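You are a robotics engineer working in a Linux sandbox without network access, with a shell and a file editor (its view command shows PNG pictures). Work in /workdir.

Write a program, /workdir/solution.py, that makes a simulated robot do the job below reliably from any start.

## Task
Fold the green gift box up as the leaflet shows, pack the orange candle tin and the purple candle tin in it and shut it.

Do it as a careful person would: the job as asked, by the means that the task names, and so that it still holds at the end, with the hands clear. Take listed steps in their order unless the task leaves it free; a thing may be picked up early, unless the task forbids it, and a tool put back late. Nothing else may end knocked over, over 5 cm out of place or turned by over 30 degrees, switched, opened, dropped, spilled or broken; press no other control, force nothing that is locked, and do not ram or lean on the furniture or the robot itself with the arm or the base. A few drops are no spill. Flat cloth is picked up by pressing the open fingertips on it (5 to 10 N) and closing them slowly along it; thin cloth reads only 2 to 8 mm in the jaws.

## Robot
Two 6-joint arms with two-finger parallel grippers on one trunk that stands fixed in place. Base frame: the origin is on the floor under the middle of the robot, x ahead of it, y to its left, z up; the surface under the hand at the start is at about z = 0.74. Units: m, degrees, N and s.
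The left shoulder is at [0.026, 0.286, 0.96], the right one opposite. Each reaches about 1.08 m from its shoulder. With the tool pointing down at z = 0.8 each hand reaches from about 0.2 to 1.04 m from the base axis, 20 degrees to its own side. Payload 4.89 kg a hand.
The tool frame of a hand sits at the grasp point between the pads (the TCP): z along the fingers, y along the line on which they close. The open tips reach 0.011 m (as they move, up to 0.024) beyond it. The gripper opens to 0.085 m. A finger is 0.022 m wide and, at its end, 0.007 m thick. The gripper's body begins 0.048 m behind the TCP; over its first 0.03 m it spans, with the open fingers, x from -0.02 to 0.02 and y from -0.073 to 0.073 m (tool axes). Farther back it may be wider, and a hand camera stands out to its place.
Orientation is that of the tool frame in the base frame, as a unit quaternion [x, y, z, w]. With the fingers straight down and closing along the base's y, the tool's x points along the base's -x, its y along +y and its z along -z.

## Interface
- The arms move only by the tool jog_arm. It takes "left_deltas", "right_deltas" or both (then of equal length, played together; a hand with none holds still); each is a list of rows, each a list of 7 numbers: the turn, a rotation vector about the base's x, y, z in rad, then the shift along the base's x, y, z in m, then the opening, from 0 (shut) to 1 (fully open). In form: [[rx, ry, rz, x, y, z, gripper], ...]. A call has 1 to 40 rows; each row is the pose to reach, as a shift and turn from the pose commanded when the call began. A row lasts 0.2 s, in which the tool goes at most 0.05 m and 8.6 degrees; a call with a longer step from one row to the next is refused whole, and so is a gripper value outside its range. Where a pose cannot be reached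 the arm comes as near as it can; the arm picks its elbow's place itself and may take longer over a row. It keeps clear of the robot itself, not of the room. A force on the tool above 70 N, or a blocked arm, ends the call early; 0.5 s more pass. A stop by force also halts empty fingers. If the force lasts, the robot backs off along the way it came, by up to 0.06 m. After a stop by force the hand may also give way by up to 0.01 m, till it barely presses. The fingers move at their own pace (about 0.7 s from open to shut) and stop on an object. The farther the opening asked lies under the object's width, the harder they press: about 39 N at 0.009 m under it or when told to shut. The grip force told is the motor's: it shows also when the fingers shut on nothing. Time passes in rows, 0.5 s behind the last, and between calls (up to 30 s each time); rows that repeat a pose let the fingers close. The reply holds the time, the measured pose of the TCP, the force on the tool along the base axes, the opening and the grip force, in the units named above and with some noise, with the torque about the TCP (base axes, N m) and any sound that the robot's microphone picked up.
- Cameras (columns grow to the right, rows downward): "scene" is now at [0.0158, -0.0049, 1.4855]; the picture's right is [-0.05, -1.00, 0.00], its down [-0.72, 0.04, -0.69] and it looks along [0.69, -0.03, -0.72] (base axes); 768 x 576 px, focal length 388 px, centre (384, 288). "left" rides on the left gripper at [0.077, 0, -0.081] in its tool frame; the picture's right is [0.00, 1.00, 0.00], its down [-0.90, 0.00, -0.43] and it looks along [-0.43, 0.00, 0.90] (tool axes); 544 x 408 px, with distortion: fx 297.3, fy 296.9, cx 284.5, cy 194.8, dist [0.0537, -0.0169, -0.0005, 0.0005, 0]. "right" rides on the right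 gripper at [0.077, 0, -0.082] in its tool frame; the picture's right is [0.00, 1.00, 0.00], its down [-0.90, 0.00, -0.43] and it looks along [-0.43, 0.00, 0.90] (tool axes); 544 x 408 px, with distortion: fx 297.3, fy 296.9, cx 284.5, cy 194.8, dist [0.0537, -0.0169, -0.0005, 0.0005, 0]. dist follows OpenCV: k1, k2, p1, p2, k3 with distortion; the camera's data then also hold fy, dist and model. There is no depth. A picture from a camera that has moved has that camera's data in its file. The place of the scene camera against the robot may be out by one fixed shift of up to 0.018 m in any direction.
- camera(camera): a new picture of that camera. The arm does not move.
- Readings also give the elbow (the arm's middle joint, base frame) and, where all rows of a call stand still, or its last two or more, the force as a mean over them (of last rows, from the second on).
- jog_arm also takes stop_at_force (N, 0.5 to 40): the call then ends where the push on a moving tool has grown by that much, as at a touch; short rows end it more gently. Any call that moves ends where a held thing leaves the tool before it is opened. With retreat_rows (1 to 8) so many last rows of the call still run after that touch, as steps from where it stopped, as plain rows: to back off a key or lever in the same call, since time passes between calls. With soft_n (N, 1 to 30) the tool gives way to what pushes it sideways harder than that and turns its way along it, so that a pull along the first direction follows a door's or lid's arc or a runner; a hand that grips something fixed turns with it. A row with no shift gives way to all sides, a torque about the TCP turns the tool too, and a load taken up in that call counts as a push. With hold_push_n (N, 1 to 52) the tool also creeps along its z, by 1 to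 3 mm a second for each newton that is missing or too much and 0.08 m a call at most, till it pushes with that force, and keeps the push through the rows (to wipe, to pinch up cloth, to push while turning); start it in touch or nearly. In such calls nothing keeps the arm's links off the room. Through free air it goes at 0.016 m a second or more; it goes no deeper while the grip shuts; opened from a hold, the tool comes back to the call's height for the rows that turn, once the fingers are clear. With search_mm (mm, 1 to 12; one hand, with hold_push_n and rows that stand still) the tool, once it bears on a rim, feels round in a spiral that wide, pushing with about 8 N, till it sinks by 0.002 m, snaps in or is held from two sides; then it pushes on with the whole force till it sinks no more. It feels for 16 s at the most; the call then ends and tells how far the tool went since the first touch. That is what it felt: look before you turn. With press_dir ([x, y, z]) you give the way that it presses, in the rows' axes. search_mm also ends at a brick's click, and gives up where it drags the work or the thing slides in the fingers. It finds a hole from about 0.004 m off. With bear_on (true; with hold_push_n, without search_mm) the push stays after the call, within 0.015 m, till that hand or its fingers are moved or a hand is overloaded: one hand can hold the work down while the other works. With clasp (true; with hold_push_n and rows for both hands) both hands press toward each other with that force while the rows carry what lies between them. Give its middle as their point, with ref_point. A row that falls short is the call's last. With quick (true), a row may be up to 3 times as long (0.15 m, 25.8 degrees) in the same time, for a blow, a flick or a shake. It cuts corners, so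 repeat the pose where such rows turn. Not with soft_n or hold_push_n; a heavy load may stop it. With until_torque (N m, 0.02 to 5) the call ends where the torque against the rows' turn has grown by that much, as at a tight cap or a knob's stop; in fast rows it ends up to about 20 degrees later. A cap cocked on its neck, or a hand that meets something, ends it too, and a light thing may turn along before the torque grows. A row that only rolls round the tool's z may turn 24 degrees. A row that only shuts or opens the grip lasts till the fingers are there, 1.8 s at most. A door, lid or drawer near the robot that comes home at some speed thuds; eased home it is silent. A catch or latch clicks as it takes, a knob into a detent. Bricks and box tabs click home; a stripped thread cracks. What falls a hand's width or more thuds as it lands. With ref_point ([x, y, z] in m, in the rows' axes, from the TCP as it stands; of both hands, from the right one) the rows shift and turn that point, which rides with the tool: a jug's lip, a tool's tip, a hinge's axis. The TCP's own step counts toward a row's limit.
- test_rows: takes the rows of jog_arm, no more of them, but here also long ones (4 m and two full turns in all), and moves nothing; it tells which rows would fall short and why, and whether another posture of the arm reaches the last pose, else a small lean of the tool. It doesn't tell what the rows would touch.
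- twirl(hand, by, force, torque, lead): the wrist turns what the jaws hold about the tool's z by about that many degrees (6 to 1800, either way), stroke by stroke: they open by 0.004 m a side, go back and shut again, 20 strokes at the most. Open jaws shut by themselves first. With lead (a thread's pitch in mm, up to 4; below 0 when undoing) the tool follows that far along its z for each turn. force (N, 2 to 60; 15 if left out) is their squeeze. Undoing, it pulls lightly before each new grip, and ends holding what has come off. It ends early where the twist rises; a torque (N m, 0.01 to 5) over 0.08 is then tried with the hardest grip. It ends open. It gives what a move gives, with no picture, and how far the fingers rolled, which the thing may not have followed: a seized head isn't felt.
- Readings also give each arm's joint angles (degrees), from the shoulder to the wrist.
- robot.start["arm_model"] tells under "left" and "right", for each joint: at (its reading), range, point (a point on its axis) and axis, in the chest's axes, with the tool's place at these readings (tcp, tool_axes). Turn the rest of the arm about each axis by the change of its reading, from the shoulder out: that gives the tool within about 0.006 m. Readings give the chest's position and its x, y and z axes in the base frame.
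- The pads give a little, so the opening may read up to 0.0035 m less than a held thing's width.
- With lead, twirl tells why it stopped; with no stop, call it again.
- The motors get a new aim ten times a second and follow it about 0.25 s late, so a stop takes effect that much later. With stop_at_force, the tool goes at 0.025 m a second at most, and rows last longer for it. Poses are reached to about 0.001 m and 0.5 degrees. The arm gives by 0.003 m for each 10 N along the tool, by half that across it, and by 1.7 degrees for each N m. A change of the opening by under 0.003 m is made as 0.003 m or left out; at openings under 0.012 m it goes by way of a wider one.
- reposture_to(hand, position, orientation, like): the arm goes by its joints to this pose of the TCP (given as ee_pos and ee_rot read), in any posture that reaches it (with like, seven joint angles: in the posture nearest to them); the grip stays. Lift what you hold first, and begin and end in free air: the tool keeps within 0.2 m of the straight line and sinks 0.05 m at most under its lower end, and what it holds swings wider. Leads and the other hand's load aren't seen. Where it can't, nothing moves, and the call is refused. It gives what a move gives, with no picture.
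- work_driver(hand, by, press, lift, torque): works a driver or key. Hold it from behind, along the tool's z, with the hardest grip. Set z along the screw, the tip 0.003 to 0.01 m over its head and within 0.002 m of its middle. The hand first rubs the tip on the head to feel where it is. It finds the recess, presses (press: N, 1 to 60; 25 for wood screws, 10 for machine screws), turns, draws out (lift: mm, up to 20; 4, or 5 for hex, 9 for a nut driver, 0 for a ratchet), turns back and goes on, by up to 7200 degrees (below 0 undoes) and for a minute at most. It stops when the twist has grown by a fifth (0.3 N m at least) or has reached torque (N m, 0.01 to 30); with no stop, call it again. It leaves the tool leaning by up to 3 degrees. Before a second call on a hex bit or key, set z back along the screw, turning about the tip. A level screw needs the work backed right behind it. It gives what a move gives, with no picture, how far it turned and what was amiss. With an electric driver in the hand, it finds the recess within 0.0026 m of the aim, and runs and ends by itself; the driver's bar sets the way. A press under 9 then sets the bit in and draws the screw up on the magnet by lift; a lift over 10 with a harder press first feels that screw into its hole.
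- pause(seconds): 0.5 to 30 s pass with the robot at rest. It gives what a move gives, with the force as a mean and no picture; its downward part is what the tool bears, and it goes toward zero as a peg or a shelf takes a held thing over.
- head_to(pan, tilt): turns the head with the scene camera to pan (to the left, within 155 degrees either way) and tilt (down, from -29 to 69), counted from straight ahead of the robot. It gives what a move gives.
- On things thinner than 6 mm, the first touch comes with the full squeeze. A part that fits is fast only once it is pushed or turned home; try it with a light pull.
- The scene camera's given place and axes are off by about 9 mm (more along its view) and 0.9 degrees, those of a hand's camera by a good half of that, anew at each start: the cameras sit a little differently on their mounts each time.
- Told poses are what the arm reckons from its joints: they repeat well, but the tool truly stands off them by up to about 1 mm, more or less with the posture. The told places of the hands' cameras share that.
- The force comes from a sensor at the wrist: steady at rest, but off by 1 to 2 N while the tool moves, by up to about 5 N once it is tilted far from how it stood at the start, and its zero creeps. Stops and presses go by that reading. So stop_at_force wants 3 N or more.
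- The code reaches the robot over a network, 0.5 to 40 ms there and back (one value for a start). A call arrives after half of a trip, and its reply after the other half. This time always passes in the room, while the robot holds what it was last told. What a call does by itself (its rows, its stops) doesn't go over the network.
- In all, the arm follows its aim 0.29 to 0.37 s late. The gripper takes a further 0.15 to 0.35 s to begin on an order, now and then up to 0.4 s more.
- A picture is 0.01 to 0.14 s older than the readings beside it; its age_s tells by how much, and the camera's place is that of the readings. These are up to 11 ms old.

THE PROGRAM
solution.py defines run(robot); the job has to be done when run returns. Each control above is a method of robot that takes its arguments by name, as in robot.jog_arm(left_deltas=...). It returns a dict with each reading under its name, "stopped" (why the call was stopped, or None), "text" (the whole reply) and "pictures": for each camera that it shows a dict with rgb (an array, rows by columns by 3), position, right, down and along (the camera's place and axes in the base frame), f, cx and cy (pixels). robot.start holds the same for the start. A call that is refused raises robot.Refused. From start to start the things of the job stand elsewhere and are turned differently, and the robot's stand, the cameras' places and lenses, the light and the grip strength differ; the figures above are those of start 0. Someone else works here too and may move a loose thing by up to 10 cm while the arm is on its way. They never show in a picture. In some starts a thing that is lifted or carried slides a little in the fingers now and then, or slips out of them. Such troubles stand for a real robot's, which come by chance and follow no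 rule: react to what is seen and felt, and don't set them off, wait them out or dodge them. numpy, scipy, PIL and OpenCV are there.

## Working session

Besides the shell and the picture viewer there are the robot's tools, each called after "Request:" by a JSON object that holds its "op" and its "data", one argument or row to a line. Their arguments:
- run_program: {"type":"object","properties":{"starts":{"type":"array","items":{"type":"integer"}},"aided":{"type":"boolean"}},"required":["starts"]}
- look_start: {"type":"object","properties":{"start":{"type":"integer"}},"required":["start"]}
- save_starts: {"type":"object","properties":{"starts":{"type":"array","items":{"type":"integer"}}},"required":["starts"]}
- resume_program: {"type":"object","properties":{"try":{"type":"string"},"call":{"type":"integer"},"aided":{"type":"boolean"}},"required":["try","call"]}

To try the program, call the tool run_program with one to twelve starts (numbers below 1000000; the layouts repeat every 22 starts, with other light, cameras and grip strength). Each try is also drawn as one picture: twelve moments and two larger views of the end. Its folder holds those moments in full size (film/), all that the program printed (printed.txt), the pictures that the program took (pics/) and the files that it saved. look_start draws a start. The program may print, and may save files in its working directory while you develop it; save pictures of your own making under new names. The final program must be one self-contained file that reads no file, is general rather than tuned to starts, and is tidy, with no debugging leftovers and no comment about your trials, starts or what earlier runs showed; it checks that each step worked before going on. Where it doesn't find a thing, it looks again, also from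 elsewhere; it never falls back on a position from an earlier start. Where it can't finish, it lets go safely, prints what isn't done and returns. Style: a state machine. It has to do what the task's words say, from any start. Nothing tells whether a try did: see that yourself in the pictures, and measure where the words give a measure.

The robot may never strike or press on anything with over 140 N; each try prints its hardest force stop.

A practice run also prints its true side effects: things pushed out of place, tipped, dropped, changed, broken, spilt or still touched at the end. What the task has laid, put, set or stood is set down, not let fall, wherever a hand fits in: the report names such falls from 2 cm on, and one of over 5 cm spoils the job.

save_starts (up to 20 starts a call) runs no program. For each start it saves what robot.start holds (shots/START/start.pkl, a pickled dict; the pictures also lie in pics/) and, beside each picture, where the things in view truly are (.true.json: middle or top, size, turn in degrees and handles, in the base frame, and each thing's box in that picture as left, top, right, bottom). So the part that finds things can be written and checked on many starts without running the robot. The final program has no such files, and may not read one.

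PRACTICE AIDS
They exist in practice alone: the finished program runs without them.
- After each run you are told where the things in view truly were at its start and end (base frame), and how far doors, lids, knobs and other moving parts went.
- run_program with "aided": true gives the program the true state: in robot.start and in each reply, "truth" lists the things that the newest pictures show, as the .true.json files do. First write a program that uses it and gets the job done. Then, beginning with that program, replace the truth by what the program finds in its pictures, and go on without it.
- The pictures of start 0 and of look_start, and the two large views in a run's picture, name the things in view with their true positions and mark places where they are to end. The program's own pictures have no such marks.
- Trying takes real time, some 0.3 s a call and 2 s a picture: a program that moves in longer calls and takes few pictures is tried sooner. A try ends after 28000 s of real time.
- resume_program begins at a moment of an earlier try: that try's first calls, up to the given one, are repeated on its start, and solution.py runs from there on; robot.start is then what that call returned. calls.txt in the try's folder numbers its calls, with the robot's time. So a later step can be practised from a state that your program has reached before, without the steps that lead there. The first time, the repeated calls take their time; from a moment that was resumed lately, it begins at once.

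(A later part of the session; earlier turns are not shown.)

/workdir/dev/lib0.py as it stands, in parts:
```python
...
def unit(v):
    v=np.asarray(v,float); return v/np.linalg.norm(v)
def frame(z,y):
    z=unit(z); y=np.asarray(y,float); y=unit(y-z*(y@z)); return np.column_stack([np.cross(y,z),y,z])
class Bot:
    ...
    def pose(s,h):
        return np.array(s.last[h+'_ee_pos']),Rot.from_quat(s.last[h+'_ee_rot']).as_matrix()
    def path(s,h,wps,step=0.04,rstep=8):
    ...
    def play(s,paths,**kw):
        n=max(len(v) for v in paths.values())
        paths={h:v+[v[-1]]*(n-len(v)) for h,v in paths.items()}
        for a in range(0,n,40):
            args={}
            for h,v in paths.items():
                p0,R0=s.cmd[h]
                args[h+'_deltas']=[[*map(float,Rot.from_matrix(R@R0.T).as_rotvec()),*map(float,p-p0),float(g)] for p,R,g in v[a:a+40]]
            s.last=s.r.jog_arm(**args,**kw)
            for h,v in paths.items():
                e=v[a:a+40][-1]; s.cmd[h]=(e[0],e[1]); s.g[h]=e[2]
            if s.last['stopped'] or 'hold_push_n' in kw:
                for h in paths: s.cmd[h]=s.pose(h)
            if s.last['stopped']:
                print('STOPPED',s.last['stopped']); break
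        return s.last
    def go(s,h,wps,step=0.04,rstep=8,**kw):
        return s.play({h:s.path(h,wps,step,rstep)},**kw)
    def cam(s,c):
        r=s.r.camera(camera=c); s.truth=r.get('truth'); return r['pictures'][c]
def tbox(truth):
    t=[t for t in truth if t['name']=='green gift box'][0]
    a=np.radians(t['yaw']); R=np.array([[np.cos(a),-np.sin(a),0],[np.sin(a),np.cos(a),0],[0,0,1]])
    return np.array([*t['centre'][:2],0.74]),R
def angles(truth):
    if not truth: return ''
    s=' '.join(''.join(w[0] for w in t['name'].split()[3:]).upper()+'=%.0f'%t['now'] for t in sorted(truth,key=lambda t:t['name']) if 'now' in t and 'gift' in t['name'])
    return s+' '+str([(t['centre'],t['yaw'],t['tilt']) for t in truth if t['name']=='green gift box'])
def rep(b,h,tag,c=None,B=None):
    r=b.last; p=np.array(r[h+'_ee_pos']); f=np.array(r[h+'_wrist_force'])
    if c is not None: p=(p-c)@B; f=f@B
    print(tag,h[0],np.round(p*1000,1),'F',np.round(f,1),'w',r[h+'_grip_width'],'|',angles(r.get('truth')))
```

Request:
{"op": "resume_program", "data": {
  "try": "004_start10",
  "call": 14,
  "aided": true
}}

```text
start 10: the program ran to its end; ended at 38 s after 15 calls; force stops 0; side effects: gift box is still touched; picture: runs/005_start10/film.png
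truly, at the start (base frame, m): green gift box middle [0.75, -0.037, 0.741], turned -88.0 degrees; candle tin middle [0.921, 0.158, 0.751], turned 178.0 degrees; green gift box inside top [0.754, -0.037, 0.743], turned -88.0 degrees; candle tin middle [0.765, -0.329, 0.751], turned -92.0 degrees; green gift box left inner wall middle [0.744, 0.158, 0.741], turned to 0.0 degrees (shut 90.0, open 0.0); green gift box left front ear middle [0.661, 0.069, 0.741], turned to -0.0 degrees (shut 90.0, open 0.0); green gift box left wall top middle [0.745, 0.121, 0.741], turned to 0.0 degrees (shut 90.0, open 0.0); green gift box left outer wall middle [0.746, 0.085, 0.741], turned to -0.0 degrees (shut 90.0, open 0.0); dome nut middle [0.675, -0.655, 0.758], turned -90.0 degrees; green gift box left back ear middle [0.833, 0.074, 0.741], turned to 0.0 degrees (shut 90.0, open 0.0); green gift box front wall middle [0.663, -0.04, 0.741], turned to 0.0 degrees (shut 90.0, open 0.0); green gift box back wall middle [0.838, -0.035, 0.741], turned to -0.0 degrees (shut 90.0, open 0.0); green gift box left lid wing middle [0.92, 0.07, 0.741], turned to 0.0 degrees (shut 90.0, open 0.0); new cartridge middle [0.773, -0.635, 0.774], turned -90.0 degrees
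truly, at the end (base frame, m): green gift box middle [0.751, -0.04, 0.741], turned -88.0 degrees; candle tin middle [0.921, 0.158, 0.751], turned 178.0 degrees; green gift box inside top [0.755, -0.04, 0.743], turned -88.0 degrees; candle tin middle [0.765, -0.329, 0.751], turned -92.0 degrees; green gift box left outer wall middle [0.747, 0.082, 0.742], turned to 0.0 degrees (shut 90.0, open 0.0); green gift box front wall middle [0.664, -0.043, 0.742], turned to 0.0 degrees (shut 90.0, open 0.0); green gift box right front ear middle [0.669, -0.152, 0.742], turned to 0.0 degrees (shut 90.0, open 0.0); green gift box left back ear middle [0.834, 0.071, 0.742], turned to 0.0 degrees (shut 90.0, open 0.0); green gift box back wall middle [0.839, -0.038, 0.741], turned to 0.0 degrees (shut 90.0, open 0.0); green gift box left wall top middle [0.746, 0.118, 0.742], turned to -0.0 degrees (shut 90.0, open 0.0); green gift box left front ear middle [0.662, 0.066, 0.742], turned to 0.0 degrees (shut 90.0, open 0.0); green gift box left inner wall middle [0.745, 0.155, 0.742], turned to -0.0 degrees (shut 90.0, open 0.0); green gift box right outer wall middle [0.755, -0.162, 0.741], turned to -0.0 degrees (shut 90.0, open 0.0); green gift box left lid wing middle [0.921, 0.067, 0.742], turned to 0.0 degrees (shut 90.0, open 0.0); green gift box right wall top middle [0.756, -0.199, 0.741], turned to -0.0 degrees (shut 90.0, open 0.0); green gift box lid middle [0.925, -0.035, 0.741], turned to -0.0 degrees (shut 90.0, open 0.0)
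truly, parts that move: green gift box left inner wall turns from 90 (shut) to 0 (open) degrees: 0 at the start, 0 to 0 on the way, -0 at the end; green gift box left front ear turns from 90 (shut) to 0 (open) degrees: -0 at the start, -0 to -0 on the way, 0 at the end; green gift box left wall top turns from 90 (shut) to 0 (open) degrees: 0 at the start, 0 to 0 on the way, -0 at the end; green gift box left outer wall turns from 90 (shut) to 0 (open) degrees: -0 at the start, -0 to -0 on the way, 0 at the end; green gift box left back ear turns from 90 (shut) to 0 (open) degrees: 0 at the start, 0 to 0 on the way, 0 at the end; green gift box front wall turns from 90 (shut) to 0 (open) degrees: 0 at the start, 0 to 0 on the way, 0 at the end; green gift box back wall turns from 90 (shut) to 0 (open) degrees: -0 at the start, -0 to -0 on the way, 0 at the end; green gift box left lid wing turns from 90 (shut) to 0 (open) degrees: 0 at the start, 0 to 0 on the way, 0 at the end
STOPPED stopped in row 3 (right hand): the force on the tool changed by as much as was asked; the commanded pose now lies on the row's line, as far along as the tool got
edge r [  50.3 -134.7   23.9] F [-0.3 -0.7  0.1] w 0.0 | BW=0 FW=0 LBE=0 LFE=0 LIW=-0 LLW=0 LOW=0 LWT=-0 L=-0 RFE=0 ROW=-0 RWT=-0 [([0.751, -0.04, 0.741], -88.0, 0)]
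v0 -134.73851322947542
push r [  50.5 -134.1   24.3] F [ 0.3 -0.9  0.4] w 0.0 | BW=0 FW=0 LBE=0 LFE=0 LIW=-0 LLW=0 LOW=0 LWT=-0 L=-0 RFE=0 ROW=-0 RWT=-0 [([0.751, -0.04, 0.741], -88.0, 0)]
push r [  50.6 -134.    24.3] F [ 0.1 -0.6  0.6] w 0.0 | BW=0 FW=0 LBE=0 LFE=0 LIW=-0 LLW=0 LOW=0 LWT=-0 L=-0 RFE=0 ROW=-0 RWT=-0 [([0.751, -0.04, 0.741], -88.0, 0)]
push r [  49.5 -133.1   24.4] F [-0.1 -0.1  0.7] w 0.0 | BW=0 FW=0 LBE=0 LFE=0 LIW=-0 LLW=0 LOW=0 LWT=-0 L=-0 RFE=0 ROW=-0 RWT=-0 [([0.751, -0.04, 0.741], -88.0, 0)]
push r [  49.6 -132.4   23.8] F [ 0.4 -0.   0.9] w 0.0 | BW=0 FW=0 LBE=0 LFE=0 LIW=-0 LLW=0 LOW=0 LWT=-0 L=-0 RFE=0 ROW=-0 RWT=-0 [([0.751, -0.04, 0.741], -88.0, 0)]
arc r [  49.6 -132.7   26.1] F [-0.1 -0.4 -0.2] w 0.0 | BW=0 FW=0 LBE=0 LFE=0 LIW=-0 LLW=0 LOW=0 LWT=-0 L=-0 RFE=0 ROW=-0 RWT=-0 [([0.751, -0.04, 0.741], -88.0, 0)]
arc r [  49.7 -131.7   28.4] F [ 0.8 -0.3  0.1] w 0.0 | BW=0 FW=0 LBE=0 LFE=0 LIW=-0 LLW=0 LOW=0 LWT=-0 L=-0 RFE=0 ROW=-0 RWT=-0 [([0.751, -0.04, 0.741], -88.0, 0)]
arc r [  49.6 -132.3   31.7] F [ 0.1 -0.7 -0.4] w 0.0 | BW=0 FW=0 LBE=0 LFE=0 LIW=-0 LLW=0 LOW=0 LWT=-0 L=-0 RFE=0 ROW=-0 RWT=-0 [([0.751, -0.04, 0.741], -88.0, 0)]
arc r [  49.7 -131.6   35.5] F [-0.1  0.6 -0.5] w 0.0 | BW=0 FW=0 LBE=0 LFE=0 LIW=-0 LLW=0 LOW=0 LWT=-0 L=-0 RFE=0 ROW=-0 RWT=-0 [([0.751, -0.04, 0.741], -88.0, 0)]
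arc r [  49.8 -130.2   41.6] F [ 0.3 -1.  -0.9] w 0.0 | BW=0 FW=0 LBE=0 LFE=0 LIW=-0 LLW=0 LOW=0 LWT=-0 L=-0 RFE=0 ROW=-0 RWT=-0 [([0.751, -0.04, 0.741], -88.0, 0)]
arc r [  50.1 -128.7   47. ] F [ 0.1 -0.6  0.1] w 0.0 | BW=0 FW=0 LBE=0 LFE=0 LIW=-0 LLW=0 LOW=0 LWT=-0 L=-0 RFE=0 ROW=-0 RWT=-0 [([0.751, -0.04, 0.741], -88.0, 0)]
arc r [  50.3 -126.    52.3] F [ 0.4 -0.4 -0.8] w 0.0 | BW=0 FW=0 LBE=0 LFE=0 LIW=-0 LLW=0 LOW=0 LWT=-0 L=-0 RFE=0 ROW=-0 RWT=-0 [([0.751, -0.04, 0.741], -88.0, 0)]
arc r [  50.1 -124.1   57.5] F [-0.3 -1.  -0.4] w 0.0 | BW=0 FW=0 LBE=0 LFE=0 LIW=-0 LLW=0 LOW=0 LWT=-0 L=-0 RFE=0 ROW=-0 RWT=-0 [([0.751, -0.04, 0.741], -88.0, 0)]
```

```bash
cd /workdir; cat > dev/e3.py <<'EOF'
def run(robot):
    b=Bot(robot); c,B=tbox(robot.start['truth'])
    W=lambda u,v,z: c+B@np.array([u,v,z])/1000
    O=lambda z,y: B@frame(z,y)
    RR=O([0,0,-1],[0,1,0])
    z=24.6
    b.go('right',[(W(50,-135,z),RR,0)])
    for v0 in np.arange(-130,-120,1.):
        b.play({'right':[(W(50,v0,z),RR,0)]*3}); rep(b,'right','push %g'%v0,c,B)
        if (np.array(b.last['right_wrist_force'])@B)[1]<-5: break
    L=66.5
    for a in (2,4,7,10,15,20,25,30):
        a=np.radians(a)
        b.play({'right':[(W(50,v0+L*(1-np.cos(a)),z+L*np.sin(a)),RR,0)]*3}); rep(b,'right','arc',c,B)
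    b.cam('right')
EOF
cat dev/lib0.py dev/e3.py > solution.py
```

```text
(no output)
```

Request:
{"op": "resume_program", "data": {
  "try": "004_start10",
  "call": 14,
  "aided": true
}}

```text
start 10: the program ran to its end; ended at 41 s after 17 calls; force stops 0; side effects: gift box is still touched; picture: runs/006_start10/film.png
truly, at the start (base frame, m): green gift box middle [0.75, -0.037, 0.741], turned -88.0 degrees; candle tin middle [0.921, 0.158, 0.751], turned 178.0 degrees; green gift box inside top [0.754, -0.037, 0.743], turned -88.0 degrees; candle tin middle [0.765, -0.329, 0.751], turned -92.0 degrees; green gift box left inner wall middle [0.744, 0.158, 0.741], turned to 0.0 degrees (shut 90.0, open 0.0); green gift box left front ear middle [0.661, 0.069, 0.741], turned to -0.0 degrees (shut 90.0, open 0.0); green gift box left wall top middle [0.745, 0.121, 0.741], turned to 0.0 degrees (shut 90.0, open 0.0); green gift box left outer wall middle [0.746, 0.085, 0.741], turned to -0.0 degrees (shut 90.0, open 0.0); dome nut middle [0.675, -0.655, 0.758], turned -90.0 degrees; green gift box left back ear middle [0.833, 0.074, 0.741], turned to 0.0 degrees (shut 90.0, open 0.0); green gift box front wall middle [0.663, -0.04, 0.741], turned to 0.0 degrees (shut 90.0, open 0.0); green gift box back wall middle [0.838, -0.035, 0.741], turned to -0.0 degrees (shut 90.0, open 0.0); green gift box left lid wing middle [0.92, 0.07, 0.741], turned to 0.0 degrees (shut 90.0, open 0.0); new cartridge middle [0.773, -0.635, 0.774], turned -90.0 degrees
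truly, at the end (base frame, m): green gift box middle [0.752, -0.041, 0.741], turned -88.0 degrees; candle tin middle [0.921, 0.158, 0.751], turned 178.0 degrees; green gift box inside top [0.756, -0.041, 0.743], turned -88.0 degrees; candle tin middle [0.765, -0.329, 0.751], turned -92.0 degrees; green gift box left outer wall middle [0.747, 0.081, 0.742], turned to 0.0 degrees (shut 90.0, open 0.0); green gift box front wall middle [0.665, -0.044, 0.742], turned to 0.2 degrees (shut 90.0, open 0.0); green gift box right front ear middle [0.671, -0.153, 0.742], turned to 0.0 degrees (shut 90.0, open 0.0); green gift box back wall middle [0.84, -0.037, 0.741], turned to 0.0 degrees (shut 90.0, open 0.0); green gift box left wall top middle [0.746, 0.118, 0.742], turned to -0.0 degrees (shut 90.0, open 0.0); green gift box left front ear middle [0.662, 0.065, 0.742], turned to 0.0 degrees (shut 90.0, open 0.0); green gift box left inner wall middle [0.744, 0.154, 0.742], turned to -0.0 degrees (shut 90.0, open 0.0); green gift box right outer wall middle [0.757, -0.163, 0.742], turned to 0.0 degrees (shut 90.0, open 0.0); green gift box right wall top middle [0.759, -0.199, 0.742], turned to -0.0 degrees (shut 90.0, open 0.0); green gift box left lid wing middle [0.921, 0.068, 0.742], turned to 0.0 degrees (shut 90.0, open 0.0); green gift box lid middle [0.926, -0.034, 0.741], turned to -0.0 degrees (shut 90.0, open 0.0); green gift box right back ear middle [0.843, -0.146, 0.742], turned to 0.0 degrees (shut 90.0, open 0.0)
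truly, parts that move: green gift box left inner wall turns from 90 (shut) to 0 (open) degrees: 0 at the start, 0 to 0 on the way, -0 at the end; green gift box left front ear turns from 90 (shut) to 0 (open) degrees: -0 at the start, -0 to -0 on the way, 0 at the end; green gift box left wall top turns from 90 (shut) to 0 (open) degrees: 0 at the start, 0 to 0 on the way, -0 at the end; green gift box left outer wall turns from 90 (shut) to 0 (open) degrees: -0 at the start, -0 to -0 on the way, 0 at the end; green gift box left back ear turns from 90 (shut) to 0 (open) degrees: 0 at the start, 0 to 0 on the way, 0 at the end; green gift box front wall turns from 90 (shut) to 0 (open) degrees: 0 at the start, 0 to 6.4 on the way, 0.2 at the end; green gift box back wall turns from 90 (shut) to 0 (open) degrees: -0 at the start, -0 to -0 on the way, 0 at the end; green gift box left lid wing turns from 90 (shut) to 0 (open) degrees: 0 at the start, 0 to 0 on the way, 0 at the end
.5 -130.1   24.5] F [ 0.7 -0.9 -0.4] w 0.0 | BW=0 FW=0 LFE=0 LIW=-0 LLW=0 LOW=0 LWT=-0 L=-0 RBE=0 RFE=0 ROW=-0 RWT=-0 [([0.751, -0.04, 0.741], -88.0, 0)]
push -129 r [  50.6 -128.7   24.5] F [ 0.4 -0.4 -0.1] w 0.0 | BW=0 FW=0 LFE=0 LIW=-0 LLW=0 LOW=0 LWT=-0 L=-0 RBE=0 RFE=0 ROW=-0 RWT=-0 [([0.751, -0.04, 0.741], -88.0, 0)]
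push -128 r [  51.  -128.    24.5] F [ 0.3 -0.  -0.5] w 0.0 | BW=0 FW=0 LFE=0 LIW=-0 LLW=0 LOW=0 LWT=-0 L=-0 RBE=0 RFE=0 ROW=-0 RWT=-0 [([0.751, -0.04, 0.741], -88.0, 0)]
push -127 r [  50.7 -127.4   23.8] F [-0.1  0.3 -0.2] w 0.0 | BW=0 FW=0 LFE=0 LIW=-0 LLW=0 LOW=0 LWT=-0 L=-0 RBE=0 RFE=0 ROW=-0 RWT=-0 [([0.751, -0.04, 0.741], -88.0, 0)]
push -126 r [  50.5 -126.4   24. ] F [ 0.7 -1.7 -0.2] w 0.0 | BW=0 FW=0 LFE=0 LIW=-0 LLW=0 LOW=0 LWT=-0 L=-0 RBE=0 RFE=0 ROW=-0 RWT=-0 [([0.751, -0.04, 0.741], -88.0, 0)]
push -125 r [  51.1 -125.7   24.2] F [ 1.8 -3.3  0.4] w 0.0 | BW=0 FW=0 LFE=0 LIW=-0 LLW=0 LOW=0 LWT=-0 L=-0 RBE=0 RFE=0 ROW=0 RWT=-0 [([0.752, -0.041, 0.741], -88.0, 0)]
push -124 r [  51.3 -125.2   24.1] F [ 2.8 -5.   0.4] w 0.0 | BW=0 FW=0 LFE=0 LIW=-0 LLW=0 LOW=0 LWT=-0 L=-0 RBE=0 RFE=0 ROW=0 RWT=-0 [([0.752, -0.041, 0.741], -88.0, 0)]
arc r [  51.5 -125.2   25.9] F [ 2.6 -4.1 -1.5] w 0.0 | BW=0 FW=2 LFE=0 LIW=-0 LLW=0 LOW=0 LWT=-0 L=-0 RBE=0 RFE=0 ROW=0 RWT=-0 [([0.752, -0.041, 0.741], -88.0, 0)]
arc r [  51.2 -125.2   28.3] F [ 1.5 -2.6 -1.1] w 0.0 | BW=0 FW=4 LFE=0 LIW=-0 LLW=0 LOW=0 LWT=-0 L=-0 RBE=0 RFE=0 ROW=0 RWT=-0 [([0.752, -0.041, 0.741], -88.0, 0)]
arc r [  51.2 -124.6   31.9] F [ 1.3 -3.8 -2. ] w 0.0 | BW=0 FW=6 LFE=0 LIW=-0 LLW=0 LOW=0 LWT=-0 L=-0 RBE=0 RFE=0 ROW=0 RWT=-0 [([0.752, -0.041, 0.741], -88.0, 0)]
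arc r [  50.3 -123.7   35.6] F [ 0.2 -0.1 -0.7] w 0.0 | BW=0 FW=0 LFE=0 LIW=-0 LLW=0 LOW=0 LWT=-0 L=-0 RBE=0 RFE=0 ROW=0 RWT=-0 [([0.752, -0.041, 0.741], -88.0, 0)]
arc r [  50.5 -121.7   41.8] F [ 0.2 -0.4 -0.6] w 0.0 | BW=0 FW=0 LFE=0 LIW=-0 LLW=0 LOW=0 LWT=-0 L=-0 RBE=0 RFE=0 ROW=0 RWT=-0 [([0.752, -0.041, 0.741], -88.0, 0)]
arc r [  50.8 -120.    47.2] F [-0.3 -1.1 -0.5] w 0.0 | BW=0 FW=0 LFE=0 LIW=-0 LLW=0 LOW=0 LWT=-0 L=-0 RBE=0 RFE=0 ROW=0 RWT=-0 [([0.752, -0.041, 0.741], -88.0, 0)]
arc r [  50.4 -118.1   52.2] F [ 0.3 -0.2 -0.6] w 0.0 | BW=0 FW=0 LFE=0 LIW=-0 LLW=0 LOW=0 LWT=-0 L=-0 RBE=0 RFE=0 ROW=0 RWT=-0 [([0.752, -0.041, 0.741], -88.0, 0)]
arc r [  51.  -115.6   57.6] F [ 0.3 -0.2 -1.2] w 0.0 | BW=0 FW=0 LFE=0 LIW=-0 LLW=0 LOW=0 LWT=-0 L=-0 RBE=0 RFE=0 ROW=0 RWT=-0 [([0.752, -0.041, 0.741], -88.0, 0)]
```

```bash
cd /workdir; python3 - <<'EOF'
s=open('dev/lib0.py').read()
s=s.replace("""    return s+' '+str([(t['centre'],t['yaw'],t['tilt']) for t in truth if t['name']=='green gift box'])""","""    return s+' '+str([(t['centre'],t['yaw'],t['tilt']) for t in truth if t['name']=='green gift box'])""")
s=s.replace("""if 'now' in t and 'gift' in t['name'])""","""if 'now' in t and 'gift' in t['name'] and abs(t['now'])>0.7)""")
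s=s.replace("print('STOPPED',s.last['stopped'])","print('STOPPED',s.last['stopped'][:70])")
open('dev/lib0.py','w').write(s)
EOF
cat > dev/e4.py <<'EOF'
def run(robot):
    b=Bot(robot); c,B=tbox(robot.start['truth'])
    W=lambda u,v,z: c+B@np.array([u,v,z])/1000
    O=lambda z,y: B@frame(z,y)
    RL=O([0.5,0,-0.866],[0,1,0])
    RL=O([0.5,0,-0.866],[0,-1,0])
    RR=O([0,0,-1],[0,1,0])
    b.play({'left':b.path('left',[(W(-40,5,150),RL,0.8),(W(-40,5,35),RL,0.8)]),'right':b.path('right',[(W(50,-140,150),RR,0),(W(50,-140,35),RR,0)])})
    b.go('left',[(W(-40,5,5),RL,0.8)],step=0.002,stop_at_force=4); rep(b,'left','touch',c,B)
    b.play({'left':[(*b.cmd['left'],0.8)]*5},hold_push_n=25,bear_on=True,press_dir=[0,0,-1]); rep(b,'left','hold',c,B)
    b.cam('scene')
    z=23.0
    b.go('right',[(W(50,-135,z),RR,0)])
    v0=-127+5
    b.go('right',[(W(50,v0,z),RR,0)],step=0.003); rep(b,'right','push',c,B)
    L=66.5-5
    def P(a):
        a=np.radians(a); Rr=Rot.from_rotvec(-B[:,0]*a).as_matrix(); h=W(50,-54,1.5)
        return (h+Rr@(W(50,v0,z+0.7)-h),Rot.from_rotvec(-B[:,0]*a*0.3).as_matrix()@RR,0)
    def P(a):
        a=np.radians(a); h=W(50,-54,1.5); tip=W(50,v0+7,0)
        t=h+Rot.from_rotvec(-B[:,0]*a).as_matrix()@(tip-h)
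        return (t+W(0,-7,23.7)-W(0,0,0),RR,0)
    for a0,a1 in ((0,5),(5,10),(10,15),(15,20),(20,30),(30,40)):
        b.play({'right':[P(a) for a in np.linspace(a0,a1,4)[1:]]+[P(a1)]*2}); rep(b,'right','arc %d'%a1,c,B)
    b.go('right',[(b.cmd['right'][0]+B@[0,-0.02,0.02],RR,0)]); rep(b,'right','off',c,B)
    b.last=robot.pause(seconds=3); rep(b,'right','wait',c,B)
    b.cam('right')
EOF
cat dev/lib0.py dev/e4.py > solution.py
```

```text
(no output)
```

Request:
{"op": "run_program", "data": {
  "starts": [10],
  "aided": true
}}

```text
start 10: the program ran to its end; ended at 26 s after 15 calls; force stops 0; side effects: gift box is still touched; picture: runs/007_start10/film.png
truly, at the start (base frame, m): green gift box middle [0.75, -0.037, 0.741], turned -88.0 degrees; candle tin middle [0.921, 0.158, 0.751], turned 178.0 degrees; green gift box inside top [0.754, -0.037, 0.743], turned -88.0 degrees; candle tin middle [0.765, -0.329, 0.751], turned -92.0 degrees; green gift box left inner wall middle [0.744, 0.158, 0.741], turned to 0.0 degrees (shut 90.0, open 0.0); green gift box left front ear middle [0.661, 0.069, 0.741], turned to -0.0 degrees (shut 90.0, open 0.0); green gift box left wall top middle [0.745, 0.121, 0.741], turned to 0.0 degrees (shut 90.0, open 0.0); green gift box left outer wall middle [0.746, 0.085, 0.741], turned to -0.0 degrees (shut 90.0, open 0.0); dome nut middle [0.675, -0.655, 0.758], turned -90.0 degrees; green gift box left back ear middle [0.833, 0.074, 0.741], turned to 0.0 degrees (shut 90.0, open 0.0); green gift box front wall middle [0.663, -0.04, 0.741], turned to 0.0 degrees (shut 90.0, open 0.0); green gift box back wall middle [0.838, -0.035, 0.741], turned to -0.0 degrees (shut 90.0, open 0.0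); green gift box left lid wing middle [0.92, 0.07, 0.741], turned to 0.0 degrees (shut 90.0, open 0.0); new cartridge middle [0.773, -0.635, 0.774], turned -90.0 degrees
truly, at the end (base frame, m): green gift box middle [0.752, -0.037, 0.741], turned -87.0 degrees; candle tin middle [0.921, 0.158, 0.751], turned 178.0 degrees; green gift box inside top [0.756, -0.037, 0.743], turned -87.0 degrees; candle tin middle [0.765, -0.329, 0.751], turned -92.0 degrees; green gift box left outer wall middle [0.747, 0.085, 0.742], turned to 0.0 degrees (shut 90.0, open 0.0); green gift box back wall middle [0.84, -0.033, 0.741], turned to 0.0 degrees (shut 90.0, open 0.0); green gift box front wall middle [0.665, -0.041, 0.741], turned to 0.0 degrees (shut 90.0, open 0.0); green gift box left back ear middle [0.833, 0.076, 0.742], turned to 0.0 degrees (shut 90.0, open 0.0); green gift box right front ear middle [0.671, -0.149, 0.742], turned to 0.0 degrees (shut 90.0, open 0.0); green gift box left front ear middle [0.661, 0.068, 0.742], turned to 0.0 degrees (shut 90.0, open 0.0); green gift box left wall top middle [0.745, 0.122, 0.742], turned to -0.0 degrees (shut 90.0, open 0.0); green gift box left inner wall middle [0.743, 0.158, 0.742], turned to -0.0 degrees (shut 90.0, open 0.0); green gift box right outer wall middle [0.758, -0.159, 0.742], turned to 0.0 degrees (shut 90.0, open 0.0); green gift box right back ear middle [0.843, -0.142, 0.742], turned to 0.0 degrees (shut 90.0, open 0.0); green gift box lid middle [0.925, -0.029, 0.741], turned to -0.0 degrees (shut 90.0, open 0.0); green gift box left lid wing middle [0.921, 0.073, 0.742], turned to 0.0 degrees (shut 90.0, open 0.0)
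truly, parts that move: green gift box left inner wall turns from 90 (shut) to 0 (open) degrees: 0 at the start, 0 to 0 on the way, -0 at the end; green gift box left front ear turns from 90 (shut) to 0 (open) degrees: -0 at the start, -0 to -0 on the way, 0 at the end; green gift box left wall top turns from 90 (shut) to 0 (open) degrees: 0 at the start, 0 to 0 on the way, -0 at the end; green gift box left outer wall turns from 90 (shut) to 0 (open) degrees: -0 at the start, -0 to -0 on the way, 0 at the end; green gift box left back ear turns from 90 (shut) to 0 (open) degrees: 0 at the start, 0 to 0 on the way, 0 at the end; green gift box front wall turns from 90 (shut) to 0 (open) degrees: 0 at the start, 0 to 3.7 on the way, 0 at the end; green gift box back wall turns from 90 (shut) to 0 (open) degrees: -0 at the start, -0 to -0 on the way, 0 at the end; green gift box left lid wing turns from 90 (shut) to 0 (open) degrees: 0 at the start, 0 to 0 on the way, 0 at the end
STOPPED stopped in row 10 (left hand): the force on the tool changed by as muc
touch l [-40.2   4.9  22.8] F [ 1.  -0.7  1.5] w 0.0684 |  [([0.75, -0.037, 0.741], -88.0, 0)]
hold l [-40.1   5.5  21.8] F [ 1.6 -2.9 24.4] w 0.0704 |  [([0.75, -0.037, 0.741], -88.0, 0)]
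push r [  50.  -124.6   23.8] F [ 1.4 -7.6  1.1] w 0.0 |  [([0.751, -0.037, 0.741], -88.0, 0)]
arc 5 r [  50.2 -123.7   28.6] F [ 1.9 -3.  -1.3] w 0.0 | FW=4 [([0.752, -0.037, 0.741], -87.0, 0)]
arc 10 r [  49.8 -120.6   34.5] F [ 0.4 -0.8 -0.4] w 0.0 |  [([0.752, -0.037, 0.741], -87.0, 0)]
arc 15 r [  50.4 -119.5   39.3] F [ 0.1  0.5 -1.1] w 0.0 |  [([0.752, -0.037, 0.741], -87.0, 0)]
arc 20 r [  50.2 -118.1   44.3] F [ 0.3 -0.8 -1.1] w 0.0 |  [([0.752, -0.037, 0.741], -87.0, 0)]
arc 30 r [  50.3 -113.7   54.3] F [ 0.7 -0.5 -1. ] w 0.0 |  [([0.752, -0.037, 0.741], -87.0, 0)]
arc 40 r [  50.6 -108.    63.3] F [-0.2 -0.8 -0.6] w 0.0 |  [([0.752, -0.037, 0.741], -87.0, 0)]
off r [  49.9 -127.8   83. ] F [ 0.5 -0.2  0. ] w 0.0 |  [([0.752, -0.037, 0.741], -87.0, 0)]
wait r [  49.9 -127.6   82.9] F [ 0.4 -0.4  0. ] w 0.0 |  [([0.752, -0.037, 0.741], -87.0, 0)]
```

```bash
cd /workdir; cat > dev/e4.py <<'EOF'
def run(robot):
    b=Bot(robot); c,B=tbox(robot.start['truth'])
    W=lambda u,v,z: c+B@np.array([u,v,z])/1000
    O=lambda z,y: B@frame(z,y)
    RL=O([0.5,0,-0.866],[0,-1,0])
    RL=O([0.5,0,-0.866],[0,1,0])
    RL=O([0.5,0,-0.866],[0,-1,0])
    RR=O([0,0,-1],[0,1,0])
    U=25
    b.play({'left':b.path('left',[(W(U-5,25,150),RL,0.5),(W(U-5,25,35),RL,0.5)]),'right':b.path('right',[(W(U,-140,150),RR,0),(W(U,-140,35),RR,0)])})
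    b.go('left',[(W(U-5,25,5),RL,0.5)],step=0.002,stop_at_force=4); rep(b,'left','touch',c,B)
    b.play({'left':[(*b.cmd['left'],0.5)]*5},hold_push_n=30,bear_on=True,press_dir=[0,0,-1]); rep(b,'left','hold',c,B)
    b.cam('scene')
    z=23.0
    b.go('right',[(W(U,-131,z),RR,0)])
    b.play({'right':[(*b.cmd['right'],0)]*8},hold_push_n=9,press_dir=list(B[:,1]),bear_on=True); rep(b,'right','push',c,B)
    L=66.5
    for a0,a1 in ((0,5),(5,10),(10,15),(15,20),(20,30),(30,40)):
        p0=b.cmd['right'][0]
        f=lambda a: B@np.array([0,-L*np.cos(np.radians(a)),L*np.sin(np.radians(a))])/1000
        d=-unit(f((a0+a1)/2))
        b.play({'right':[(p0+f(a)-f(a0),RR,0) for a in np.linspace(a0,a1,5)[1:]]},hold_push_n=9,press_dir=list(d),bear_on=True); rep(b,'right','arc %d'%a1,c,B)
    b.go('right',[(b.cmd['right'][0]+B@[0,-0.02,0.02],RR,0)]); rep(b,'right','off',c,B)
    b.last=robot.pause(seconds=3); rep(b,'right','wait',c,B)
    b.cam('right')
EOF
cat dev/lib0.py dev/e4.py > solution.py
```

```text
(no output)
```

Request:
{"op": "run_program", "data": {
  "starts": [10],
  "aided": true
}}

```text
start 10: the program ran to its end; ended at 25 s after 15 calls; force stops 0; side effects: gift box is still touched; picture: runs/008_start10/film.png
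truly, at the start (base frame, m): green gift box middle [0.75, -0.037, 0.741], turned -88.0 degrees; candle tin middle [0.921, 0.158, 0.751], turned 178.0 degrees; green gift box inside top [0.754, -0.037, 0.743], turned -88.0 degrees; candle tin middle [0.765, -0.329, 0.751], turned -92.0 degrees; green gift box left inner wall middle [0.744, 0.158, 0.741], turned to 0.0 degrees (shut 90.0, open 0.0); green gift box left front ear middle [0.661, 0.069, 0.741], turned to -0.0 degrees (shut 90.0, open 0.0); green gift box left wall top middle [0.745, 0.121, 0.741], turned to 0.0 degrees (shut 90.0, open 0.0); green gift box left outer wall middle [0.746, 0.085, 0.741], turned to -0.0 degrees (shut 90.0, open 0.0); dome nut middle [0.675, -0.655, 0.758], turned -90.0 degrees; green gift box left back ear middle [0.833, 0.074, 0.741], turned to 0.0 degrees (shut 90.0, open 0.0); green gift box front wall middle [0.663, -0.04, 0.741], turned to 0.0 degrees (shut 90.0, open 0.0); green gift box back wall middle [0.838, -0.035, 0.741], turned to -0.0 degrees (shut 90.0, open 0.0); green gift box left lid wing middle [0.92, 0.07, 0.741], turned to 0.0 degrees (shut 90.0, open 0.0); new cartridge middle [0.773, -0.635, 0.774], turned -90.0 degrees
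truly, at the end (base frame, m): green gift box middle [0.755, -0.037, 0.741], turned -88.0 degrees; candle tin middle [0.921, 0.158, 0.751], turned 178.0 degrees; green gift box inside top [0.759, -0.037, 0.743], turned -88.0 degrees; candle tin middle [0.765, -0.329, 0.751], turned -92.0 degrees; green gift box back wall middle [0.842, -0.034, 0.742], turned to 0.0 degrees (shut 90.0, open 0.0); green gift box front wall middle [0.669, -0.04, 0.749], turned to 13.0 degrees (shut 90.0, open 0.0); green gift box right outer wall middle [0.759, -0.159, 0.742], turned to 0.0 degrees (shut 90.0, open 0.0); green gift box right back ear middle [0.845, -0.142, 0.742], turned to 0.0 degrees (shut 90.0, open 0.0); green gift box right front ear middle [0.674, -0.149, 0.749], turned to 0.0 degrees (shut 90.0, open 0.0); green gift box right wall top middle [0.761, -0.196, 0.742], turned to 0.0 degrees (shut 90.0, open 0.0); green gift box left back ear middle [0.837, 0.075, 0.742], turned to 0.0 degrees (shut 90.0, open 0.0); green gift box left outer wall middle [0.75, 0.085, 0.742], turned to 0.1 degrees (shut 90.0, open 0.0); green gift box lid middle [0.928, -0.03, 0.742], turned to -0.0 degrees (shut 90.0, open 0.0); green gift box left front ear middle [0.666, 0.069, 0.749], turned to 0.0 degrees (shut 90.0, open 0.0); green gift box right lid wing middle [0.932, -0.132, 0.742], turned to 0.0 degrees (shut 90.0, open 0.0); green gift box right inner wall middle [0.762, -0.232, 0.742], turned to -0.0 degrees (shut 90.0, open 0.0)
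truly, parts that move: green gift box left inner wall turns from 90 (shut) to 0 (open) degrees: 0 at the start, 0 to 0 on the way, 0 at the end; green gift box left front ear turns from 90 (shut) to 0 (open) degrees: -0 at the start, -0 to -0 on the way, 0 at the end; green gift box left wall top turns from 90 (shut) to 0 (open) degrees: 0 at the start, 0 to 0 on the way, 0 at the end; green gift box left outer wall turns from 90 (shut) to 0 (open) degrees: -0 at the start, -0 to 0.1 on the way, 0.1 at the end; green gift box left back ear turns from 90 (shut) to 0 (open) degrees: 0 at the start, 0 to 0 on the way, 0 at the end; green gift box front wall turns from 90 (shut) to 0 (open) degrees: 0 at the start, 0 to 37.2 on the way, 13 at the end; green gift box back wall turns from 90 (shut) to 0 (open) degrees: -0 at the start, -0 to -0 on the way, 0 at the end; green gift box left lid wing turns from 90 (shut) to 0 (open) degrees: 0 at the start, 0 to 0 on the way, 0 at the end
STOPPED stopped in row 7 (left hand): the force on the tool changed by as much
touch l [20.2 24.7 27.5] F [ 1.5 -0.4  0.8] w 0.0425 |  [([0.75, -0.037, 0.741], -88.0, 0)]
hold l [19.9 25.5 26.6] F [ 0.  -4.8 29.7] w 0.0439 |  [([0.75, -0.037, 0.741], -88.0, 0)]
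push r [  25.4 -126.3   23.7] F [-1.  -6.2  2.1] w 0.0 |  [([0.75, -0.037, 0.741], -88.0, 0)]
arc 5 r [  25.  -124.9   27.3] F [ 0.6 -7.2 -0.9] w 0.0 | FW=3 [([0.751, -0.037, 0.741], -88.0, 0)]
arc 10 r [  25.4 -123.4   32.1] F [ 0.7 -8.9 -0.4] w 0.0 | FW=7 [([0.752, -0.037, 0.741], -88.0, 0)]
arc 15 r [  25.5 -121.7   37.4] F [-0.1 -8.1 -2.1] w 0.0 | FW=12 [([0.753, -0.037, 0.741], -88.0, 0)]
arc 20 r [  25.6 -119.1   43. ] F [ 0.4 -9.9 -2. ] w 0.0 | FW=16 [([0.754, -0.037, 0.741], -88.0, 0)]
arc 30 r [  25.5 -113.5   54.2] F [ 1.2 -9.7  0.9] w 0.0 | FW=26 [([0.755, -0.037, 0.741], -88.0, 0)]
arc 40 r [  25.5 -106.6   64.8] F [ 1.1 -9.1  2.1] w 0.0 | FW=37 [([0.755, -0.037, 0.741], -88.0, 0)]
off r [  25.8 -124.    84.7] F [ 0.2  0.2 -0.9] w 0.0 | FW=13 [([0.755, -0.037, 0.741], -88.0, 0)]
wait r [  25.7 -124.    84.6] F [-0.1  0.  -0.6] w 0.0 | FW=13 [([0.755, -0.037, 0.741], -88.0, 0)]
```

```bash
cd /workdir; cat > dev/e5.py <<'EOF'
def run(robot):
    b=Bot(robot); c,B=tbox(robot.start['truth'])
    W=lambda u,v,z: c+B@np.array([u,v,z])/1000
    O=lambda z,y: B@frame(z,y)
    t=np.radians(40)
    RR=O([0,np.sin(t),-np.cos(t)],[0,1,0])
    e=RR@np.array([0,0.008,0.0237])
    U=50
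    def P(a,r):
        a=np.radians(a); return (W(U,-54-r*np.cos(a)-1.5*np.sin(a),1.5+r*np.sin(a)-1.5*np.cos(a))-e,RR,0)
    b.go('right',[(W(U,-140,60)-e,RR,0),(W(U,-135,11.5)-e,RR,0),(W(U,-114,11.5)-e,RR,0)]); rep(b,'right','under',c,B)
    b.play({'right':[P(a,r) for a,r in ((14,60),(18,58),(24,56),(30,55),(40,55))]}); rep(b,'right','40',c,B)
    a0=40
    for a1 in (60,80,100,115,115,130,145):
        b.play({'right':[P(a,55) for a in np.linspace(a0,a1,9)[1:]]+[P(a1,55)]*3}); rep(b,'right','to %d'%a1,c,B)
        a0=a1-42
        b.play({'right':[P(a,55) for a in np.linspace(a1,a0,7)[1:]]+[P(a0,55)]*2}); rep(b,'right','back',c,B)
        if a1==115:
            b.last=robot.pause(seconds=20); rep(b,'right','wait',c,B)
            b.cam('scene')
    b.last=robot.pause(seconds=20); rep(b,'right','wait',c,B)
EOF
cat dev/lib0.py dev/e5.py > solution.py
```

```text
(no output)
```

Request:
{"op": "resume_program", "data": {
  "try": "008_start10",
  "call": 15,
  "aided": true
}}

```text
start 10: the program ran to its end; ended at 127 s after 21 calls; force stops 0; side effects: gift box is still touched; gift box front is still touched; picture: runs/009_start10/film.png
truly, at the start (base frame, m): green gift box middle [0.75, -0.037, 0.741], turned -88.0 degrees; candle tin middle [0.921, 0.158, 0.751], turned 178.0 degrees; green gift box inside top [0.754, -0.037, 0.743], turned -88.0 degrees; candle tin middle [0.765, -0.329, 0.751], turned -92.0 degrees; green gift box left inner wall middle [0.744, 0.158, 0.741], turned to 0.0 degrees (shut 90.0, open 0.0); green gift box left front ear middle [0.661, 0.069, 0.741], turned to -0.0 degrees (shut 90.0, open 0.0); green gift box left wall top middle [0.745, 0.121, 0.741], turned to 0.0 degrees (shut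 90.0, open 0.0); green gift box left outer wall middle [0.746, 0.085, 0.741], turned to -0.0 degrees (shut 90.0, open 0.0); dome nut middle [0.675, -0.655, 0.758], turned -90.0 degrees; green gift box left back ear middle [0.833, 0.074, 0.741], turned to 0.0 degrees (shut 90.0, open 0.0); green gift box front wall middle [0.663, -0.04, 0.741], turned to 0.0 degrees (shut 90.0, open 0.0); green gift box back wall middle [0.838, -0.035, 0.741], turned to -0.0 degrees (shut 90.0, open 0.0); green gift box left lid wing middle [0.92, 0.07, 0.741], turned to 0.0 degrees (shut 90.0, open 0.0); new cartridge middle [0.773, -0.635, 0.774], turned -90.0 degrees
truly, at the end (base frame, m): green gift box middle [0.76, -0.033, 0.741], turned -80.0 degrees; candle tin middle [0.921, 0.159, 0.751], turned 178.0 degrees; green gift box inside top [0.764, -0.032, 0.743], turned -80.0 degrees; candle tin middle [0.765, -0.329, 0.751], turned -92.0 degrees; green gift box front wall middle [0.706, -0.042, 0.775], turned to 89.8 degrees (shut 90.0, open 0.0); green gift box right front ear middle [0.725, -0.149, 0.774], turned to -0.0 degrees (shut 90.0, open 0.0); green gift box back wall middle [0.846, -0.018, 0.742], turned to 0.0 degrees (shut 90.0, open 0.0); green gift box right outer wall middle [0.78, -0.153, 0.742], turned to 0.1 degrees (shut 90.0, open 0.0); green gift box right back ear middle [0.863, -0.126, 0.742], turned to 0.1 degrees (shut 90.0, open 0.0); green gift box right wall top middle [0.786, -0.19, 0.742], turned to 0.0 degrees (shut 90.0, open 0.0); green gift box left outer wall middle [0.739, 0.087, 0.742], turned to 0.1 degrees (shut 90.0, open 0.0); green gift box left front ear middle [0.688, 0.065, 0.774], turned to -0.0 degrees (shut 90.0, open 0.0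); green gift box left back ear middle [0.827, 0.089, 0.742], turned to 0.1 degrees (shut 90.0, open 0.0); green gift box lid middle [0.931, -0.004, 0.742], turned to -0.0 degrees (shut 90.0, open 0.0); green gift box right inner wall middle [0.792, -0.225, 0.742], turned to -0.0 degrees (shut 90.0, open 0.0); green gift box right lid wing middle [0.948, -0.104, 0.742], turned to 0.0 degrees (shut 90.0, open 0.0)
truly, parts that move: green gift box left inner wall turns from 90 (shut) to 0 (open) degrees: 0 at the start, 0 to 0 on the way, 0 at the end; green gift box left front ear turns from 90 (shut) to 0 (open) degrees: -0 at the start, -0 to -0 on the way, -0 at the end; green gift box left wall top turns from 90 (shut) to 0 (open) degrees: 0 at the start, 0 to 0 on the way, -0 at the end; green gift box left outer wall turns from 90 (shut) to 0 (open) degrees: -0 at the start, -0 to 0.1 on the way, 0.1 at the end; green gift box left back ear turns from 90 (shut) to 0 (open) degrees: 0 at the start, 0 to 0.1 on the way, 0.1 at the end; green gift box front wall turns from 90 (shut) to 0 (open) degrees: 0 at the start, 0 to 110.9 on the way, 89.8 at the end; green gift box back wall turns from 90 (shut) to 0 (open) degrees: -0 at the start, -0 to -0 on the way, 0 at the end; green gift box left lid wing turns from 90 (shut) to 0 (open) degrees: 0 at the start, 0 to 0 on the way, 0 at the end
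under r [  50.2 -137.7   25.3] F [-0.5 -8.2  0.6] w 0.0 | FW=14 [([0.755, -0.037, 0.741], -88.0, 0)]
40 r [  50.1 -122.2   51.1] F [ -0.7 -13.8   4.6] w 0.0 | FW=37 [([0.757, -0.036, 0.741], -88.0, 0)]
to 60 r [  49.8 -106.8   65.7] F [ -1.  -11.6   7.4] w 0.0 | FW=55 [([0.757, -0.036, 0.741], -88.0, 0)]
back r [  50.4 -132.2   32.6] F [ -0.6 -13.3   4.7] w 0.0 | FW=19 [([0.757, -0.036, 0.741], -88.0, 0)]
to 80 r [ 49.8 -88.3  74.3] F [-1.6 -8.  10.3] w 0.0 | FW=74 [([0.757, -0.037, 0.741], -88.0, 0)]
back r [  50.1 -121.9   51. ] F [ -0.8 -10.3   7.5] w 0.0 | FW=39 [([0.758, -0.037, 0.741], -88.0, 0)]
to 100 r [ 50.5 -68.4  69.3] F [-0.2 -2.5  0.1] w 0.0 | FW=94 [([0.758, -0.037, 0.741], -88.0, 0)]
back r [  50.3 -106.3   60.5] F [-2.2 -0.1 -0.6] w 0.0 | FW=58 [([0.758, -0.037, 0.741], -88.0, 0)]
to 115 r [ 50.4 -58.1  68.2] F [ -0.  -18.3   6.5] w 0.0 | FW=103 [([0.758, -0.037, 0.741], -88.0, 0)]
back r [ 50.2 -92.9  67.1] F [-2.2  0.4 -2.1] w 0.0 | FW=71 [([0.758, -0.037, 0.741], -88.0, 0)]
wait r [ 50.3 -92.9  67.1] F [-1.7  0.3 -1.9] w 0.0 | FW=71 [([0.758, -0.037, 0.741], -88.0, 0)]
to 115 r [ 50.5 -58.   67.6] F [  0.5 -18.7   7.6] w 0.0 | FW=103 [([0.758, -0.037, 0.741], -88.0, 0)]
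back r [ 50.2 -92.4  66.4] F [-1.9 -0.2 -0.9] w 0.0 | FW=71 [([0.758, -0.037, 0.741], -88.0, 0)]
wait r [ 50.3 -92.4  66.4] F [-1.4 -0.4 -0.6] w 0.0 | FW=71 [([0.758, -0.037, 0.741], -88.0, 0)]
to 130 r [ 49.8 -48.1  66. ] F [  2.1 -25.1  16.9] w 0.0 | FW=108 [([0.759, -0.034, 0.741], -83.0, 0)]
back r [ 50.4 -78.9  69.3] F [-0.8 -0.3 -0.6] w 0.0 | FW=79 [([0.759, -0.034, 0.741], -83.0, 0)]
to 145 r [ 49.2 -43.5  63.4] F [  5.8 -43.4  34.4] w 0.0 | FW=111 [([0.76, -0.033, 0.741], -80.0, 0)]
back r [ 50.1 -64.8  68.5] F [-0.5 -0.7 -2.9] w 0.0 | FW=90 [([0.76, -0.033, 0.741], -80.0, 0)]
wait r [ 50.1 -64.7  68.7] F [-0.4 -0.7 -2.5] w 0.0 | FW=90 [([0.76, -0.033, 0.741], -80.0, 0)]
```

```bash
cd /workdir; pip list 2>/dev/null | head -40; cat > dev/e6.py <<'EOF'
def run(robot):
    b=Bot(robot)
    # right hand horizontal, pointing +y, over bare table
    P=np.array([0.70,-0.30,0.86])
    R1=frame([0,1,0],[-1,0,0]); print(R1)
    R1=Rot.from_rotvec([np.pi/2,0,0]).as_matrix()@frame([0,0,-1],[0,1,0]); print(R1)
    R2=Rot.from_rotvec([0,-np.pi/2,0]).as_matrix()@R1; print(R2)
    camT=np.array([0.077,0,-0.081])
    def look(target,d):
        z=unit([0,-0.43,-0.9]); R=frame(z,[-1,0,0]); 
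        if R[1,0]>0: R=frame(z,[1,0,0])
        R=frame([-0.43,0,-0.9],[0,1,0])
        return (target+[0,0,d]-R@camT,R,1)
    b.play({'right':b.path('right',[(P+[0,0,0.1],R1,0),(P,R1,0)]),'left':b.path('left',[(np.array([0.7,0.1,1.05]),None,1)])})
    print(b.last['right_ee_pos'],b.last['right_ee_rot'])
    b.go('left',[look(P+[0,-0.02,0],0.19)]); print(b.last['left_ee_pos'],look(P,0.19)[0])
    out=[]
    def snap(): 
        p=b.cam('left'); out.append((p,b.pose('right'),b.last['right_grip_width']))
    snap()
    b.play({'right':[(P,R1,1)]*6}); snap()
    b.go('right',[(P,R2,1)]); snap()
    b.play({'right':[(P,R2,0.5)]*6}); snap()
    b.play({'right':[(P,R2,0)]*6}); snap()
    R3=Rot.from_rotvec([0,np.pi/2,0]).as_matrix()@R1
    pickle.dump(out,open('grip.pkl','wb'))
EOF
cat dev/lib0.py dev/e6.py > solution.py
```

```text
(no output)
```

Request:
{"op": "run_program", "data": {
  "starts": [11]
}}

```text
start 11: the program ran to its end; ended at 17 s after 11 calls; force stops 0; side effects: none; picture: runs/010_start11/film.png
truly, at the start (base frame, m): green gift box middle [0.769, 0.164, 0.741], turned -83.0 degrees; candle tin middle [0.852, 0.546, 0.751], turned -91.0 degrees; green gift box inside top [0.773, 0.165, 0.743], turned -83.0 degrees; candle tin middle [0.982, -0.011, 0.751], turned 26.0 degrees; green gift box right front ear middle [0.696, 0.046, 0.741], turned to -0.0 degrees (shut 90.0, open 0.0); green gift box right inner wall middle [0.792, -0.029, 0.741], turned to 0.0 degrees (shut 90.0, open 0.0); green gift box right wall top middle [0.788, 0.007, 0.741], turned to 0.0 degrees (shut 90.0, open 0.0); green gift box right outer wall middle [0.783, 0.043, 0.741], turned to -0.0 degrees (shut 90.0, open 0.0); green gift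 box front wall middle [0.682, 0.154, 0.741], turned to 0.0 degrees (shut 90.0, open 0.0)
truly, at the end (base frame, m): green gift box middle [0.769, 0.164, 0.741], turned -83.0 degrees; candle tin middle [0.852, 0.546, 0.751], turned -91.0 degrees; green gift box inside top [0.773, 0.165, 0.743], turned -83.0 degrees; candle tin middle [0.982, -0.011, 0.751], turned 26.0 degrees; dome nut middle [0.675, -0.505, 0.758], turned -90.0 degrees; furred cartridge middle [0.863, -0.485, 0.774], turned -90.0 degrees; green gift box right inner wall middle [0.792, -0.029, 0.741], turned to 0.0 degrees (shut 90.0, open 0.0); green gift box right wall top middle [0.788, 0.007, 0.741], turned to 0.0 degrees (shut 90.0, open 0.0); green gift box right front ear middle [0.696, 0.046, 0.741], turned to -0.0 degrees (shut 90.0, open 0.0); green gift box right outer wall middle [0.783, 0.043, 0.741], turned to -0.0 degrees (shut 90.0, open 0.0); green gift box right back ear middle [0.867, 0.067, 0.741], turned to 0.0 degrees (shut 90.0, open 0.0); green gift box front wall middle [0.682, 0.154, 0.741], turned to 0.0 degrees (shut 90.0, open 0.0); green gift box right lid wing middle [0.953, 0.084, 0.741], turned to 0.0 degrees (shut 90.0, open 0.0); green gift box back wall middle [0.856, 0.175, 0.741], turned to -0.0 degrees (shut 90.0, open 0.0); green gift box left front ear middle [0.67, 0.262, 0.741], turned to -0.0 degrees (shut 90.0, open 0.0); green gift box lid middle [0.941, 0.185, 0.741], turned to -0.0 degrees (shut 90.0, open 0.0)
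truly, parts that move: green gift box right front ear turns from 90 (shut) to 0 (open) degrees: -0 at the start, -0 to -0 on the way, -0 at the end; green gift box right inner wall turns from 90 (shut) to 0 (open) degrees: 0 at the start, 0 to 0 on the way, 0 at the end; green gift box right wall top turns from 90 (shut) to 0 (open) degrees: 0 at the start, 0 to 0 on the way, 0 at the end; green gift box right outer wall turns from 90 (shut) to 0 (open) degrees: -0 at the start, -0 to -0 on the way, -0 at the end; green gift box front wall turns from 90 (shut) to 0 (open) degrees: 0 at the start, 0 to 0 on the way, 0 at the end; green gift box left front ear turns from 90 (shut) to 0 (open) degrees: -0 at the start, -0 to -0 on the way, -0 at the end; green gift box right back ear turns from 90 (shut) to 0 (open) degrees: 0 at the start, 0 to 0 on the way, 0 at the end; green gift box back wall turns from 90 (shut) to 0 (open) degrees: -0 at the start, -0 to -0 on the way, -0 at the end
[[ 0. -1.  0.]
 [ 0.  0.  1.]
 [-1.  0.  0.]]
[[-1.  0.  0.]
 [ 0.  0.  1.]
 [ 0.  1. -0.]]
[[-0. -1.  0.]
 [ 0.  0.  1.]
 [-1.  0. -0.]]
[0.6993, -0.3003, 0.8603] [0.001, 0.707, 0.707, 0.001]
[0.7147, -0.0924, 1.0005] [ 0.7346 -0.3     0.9437]
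```

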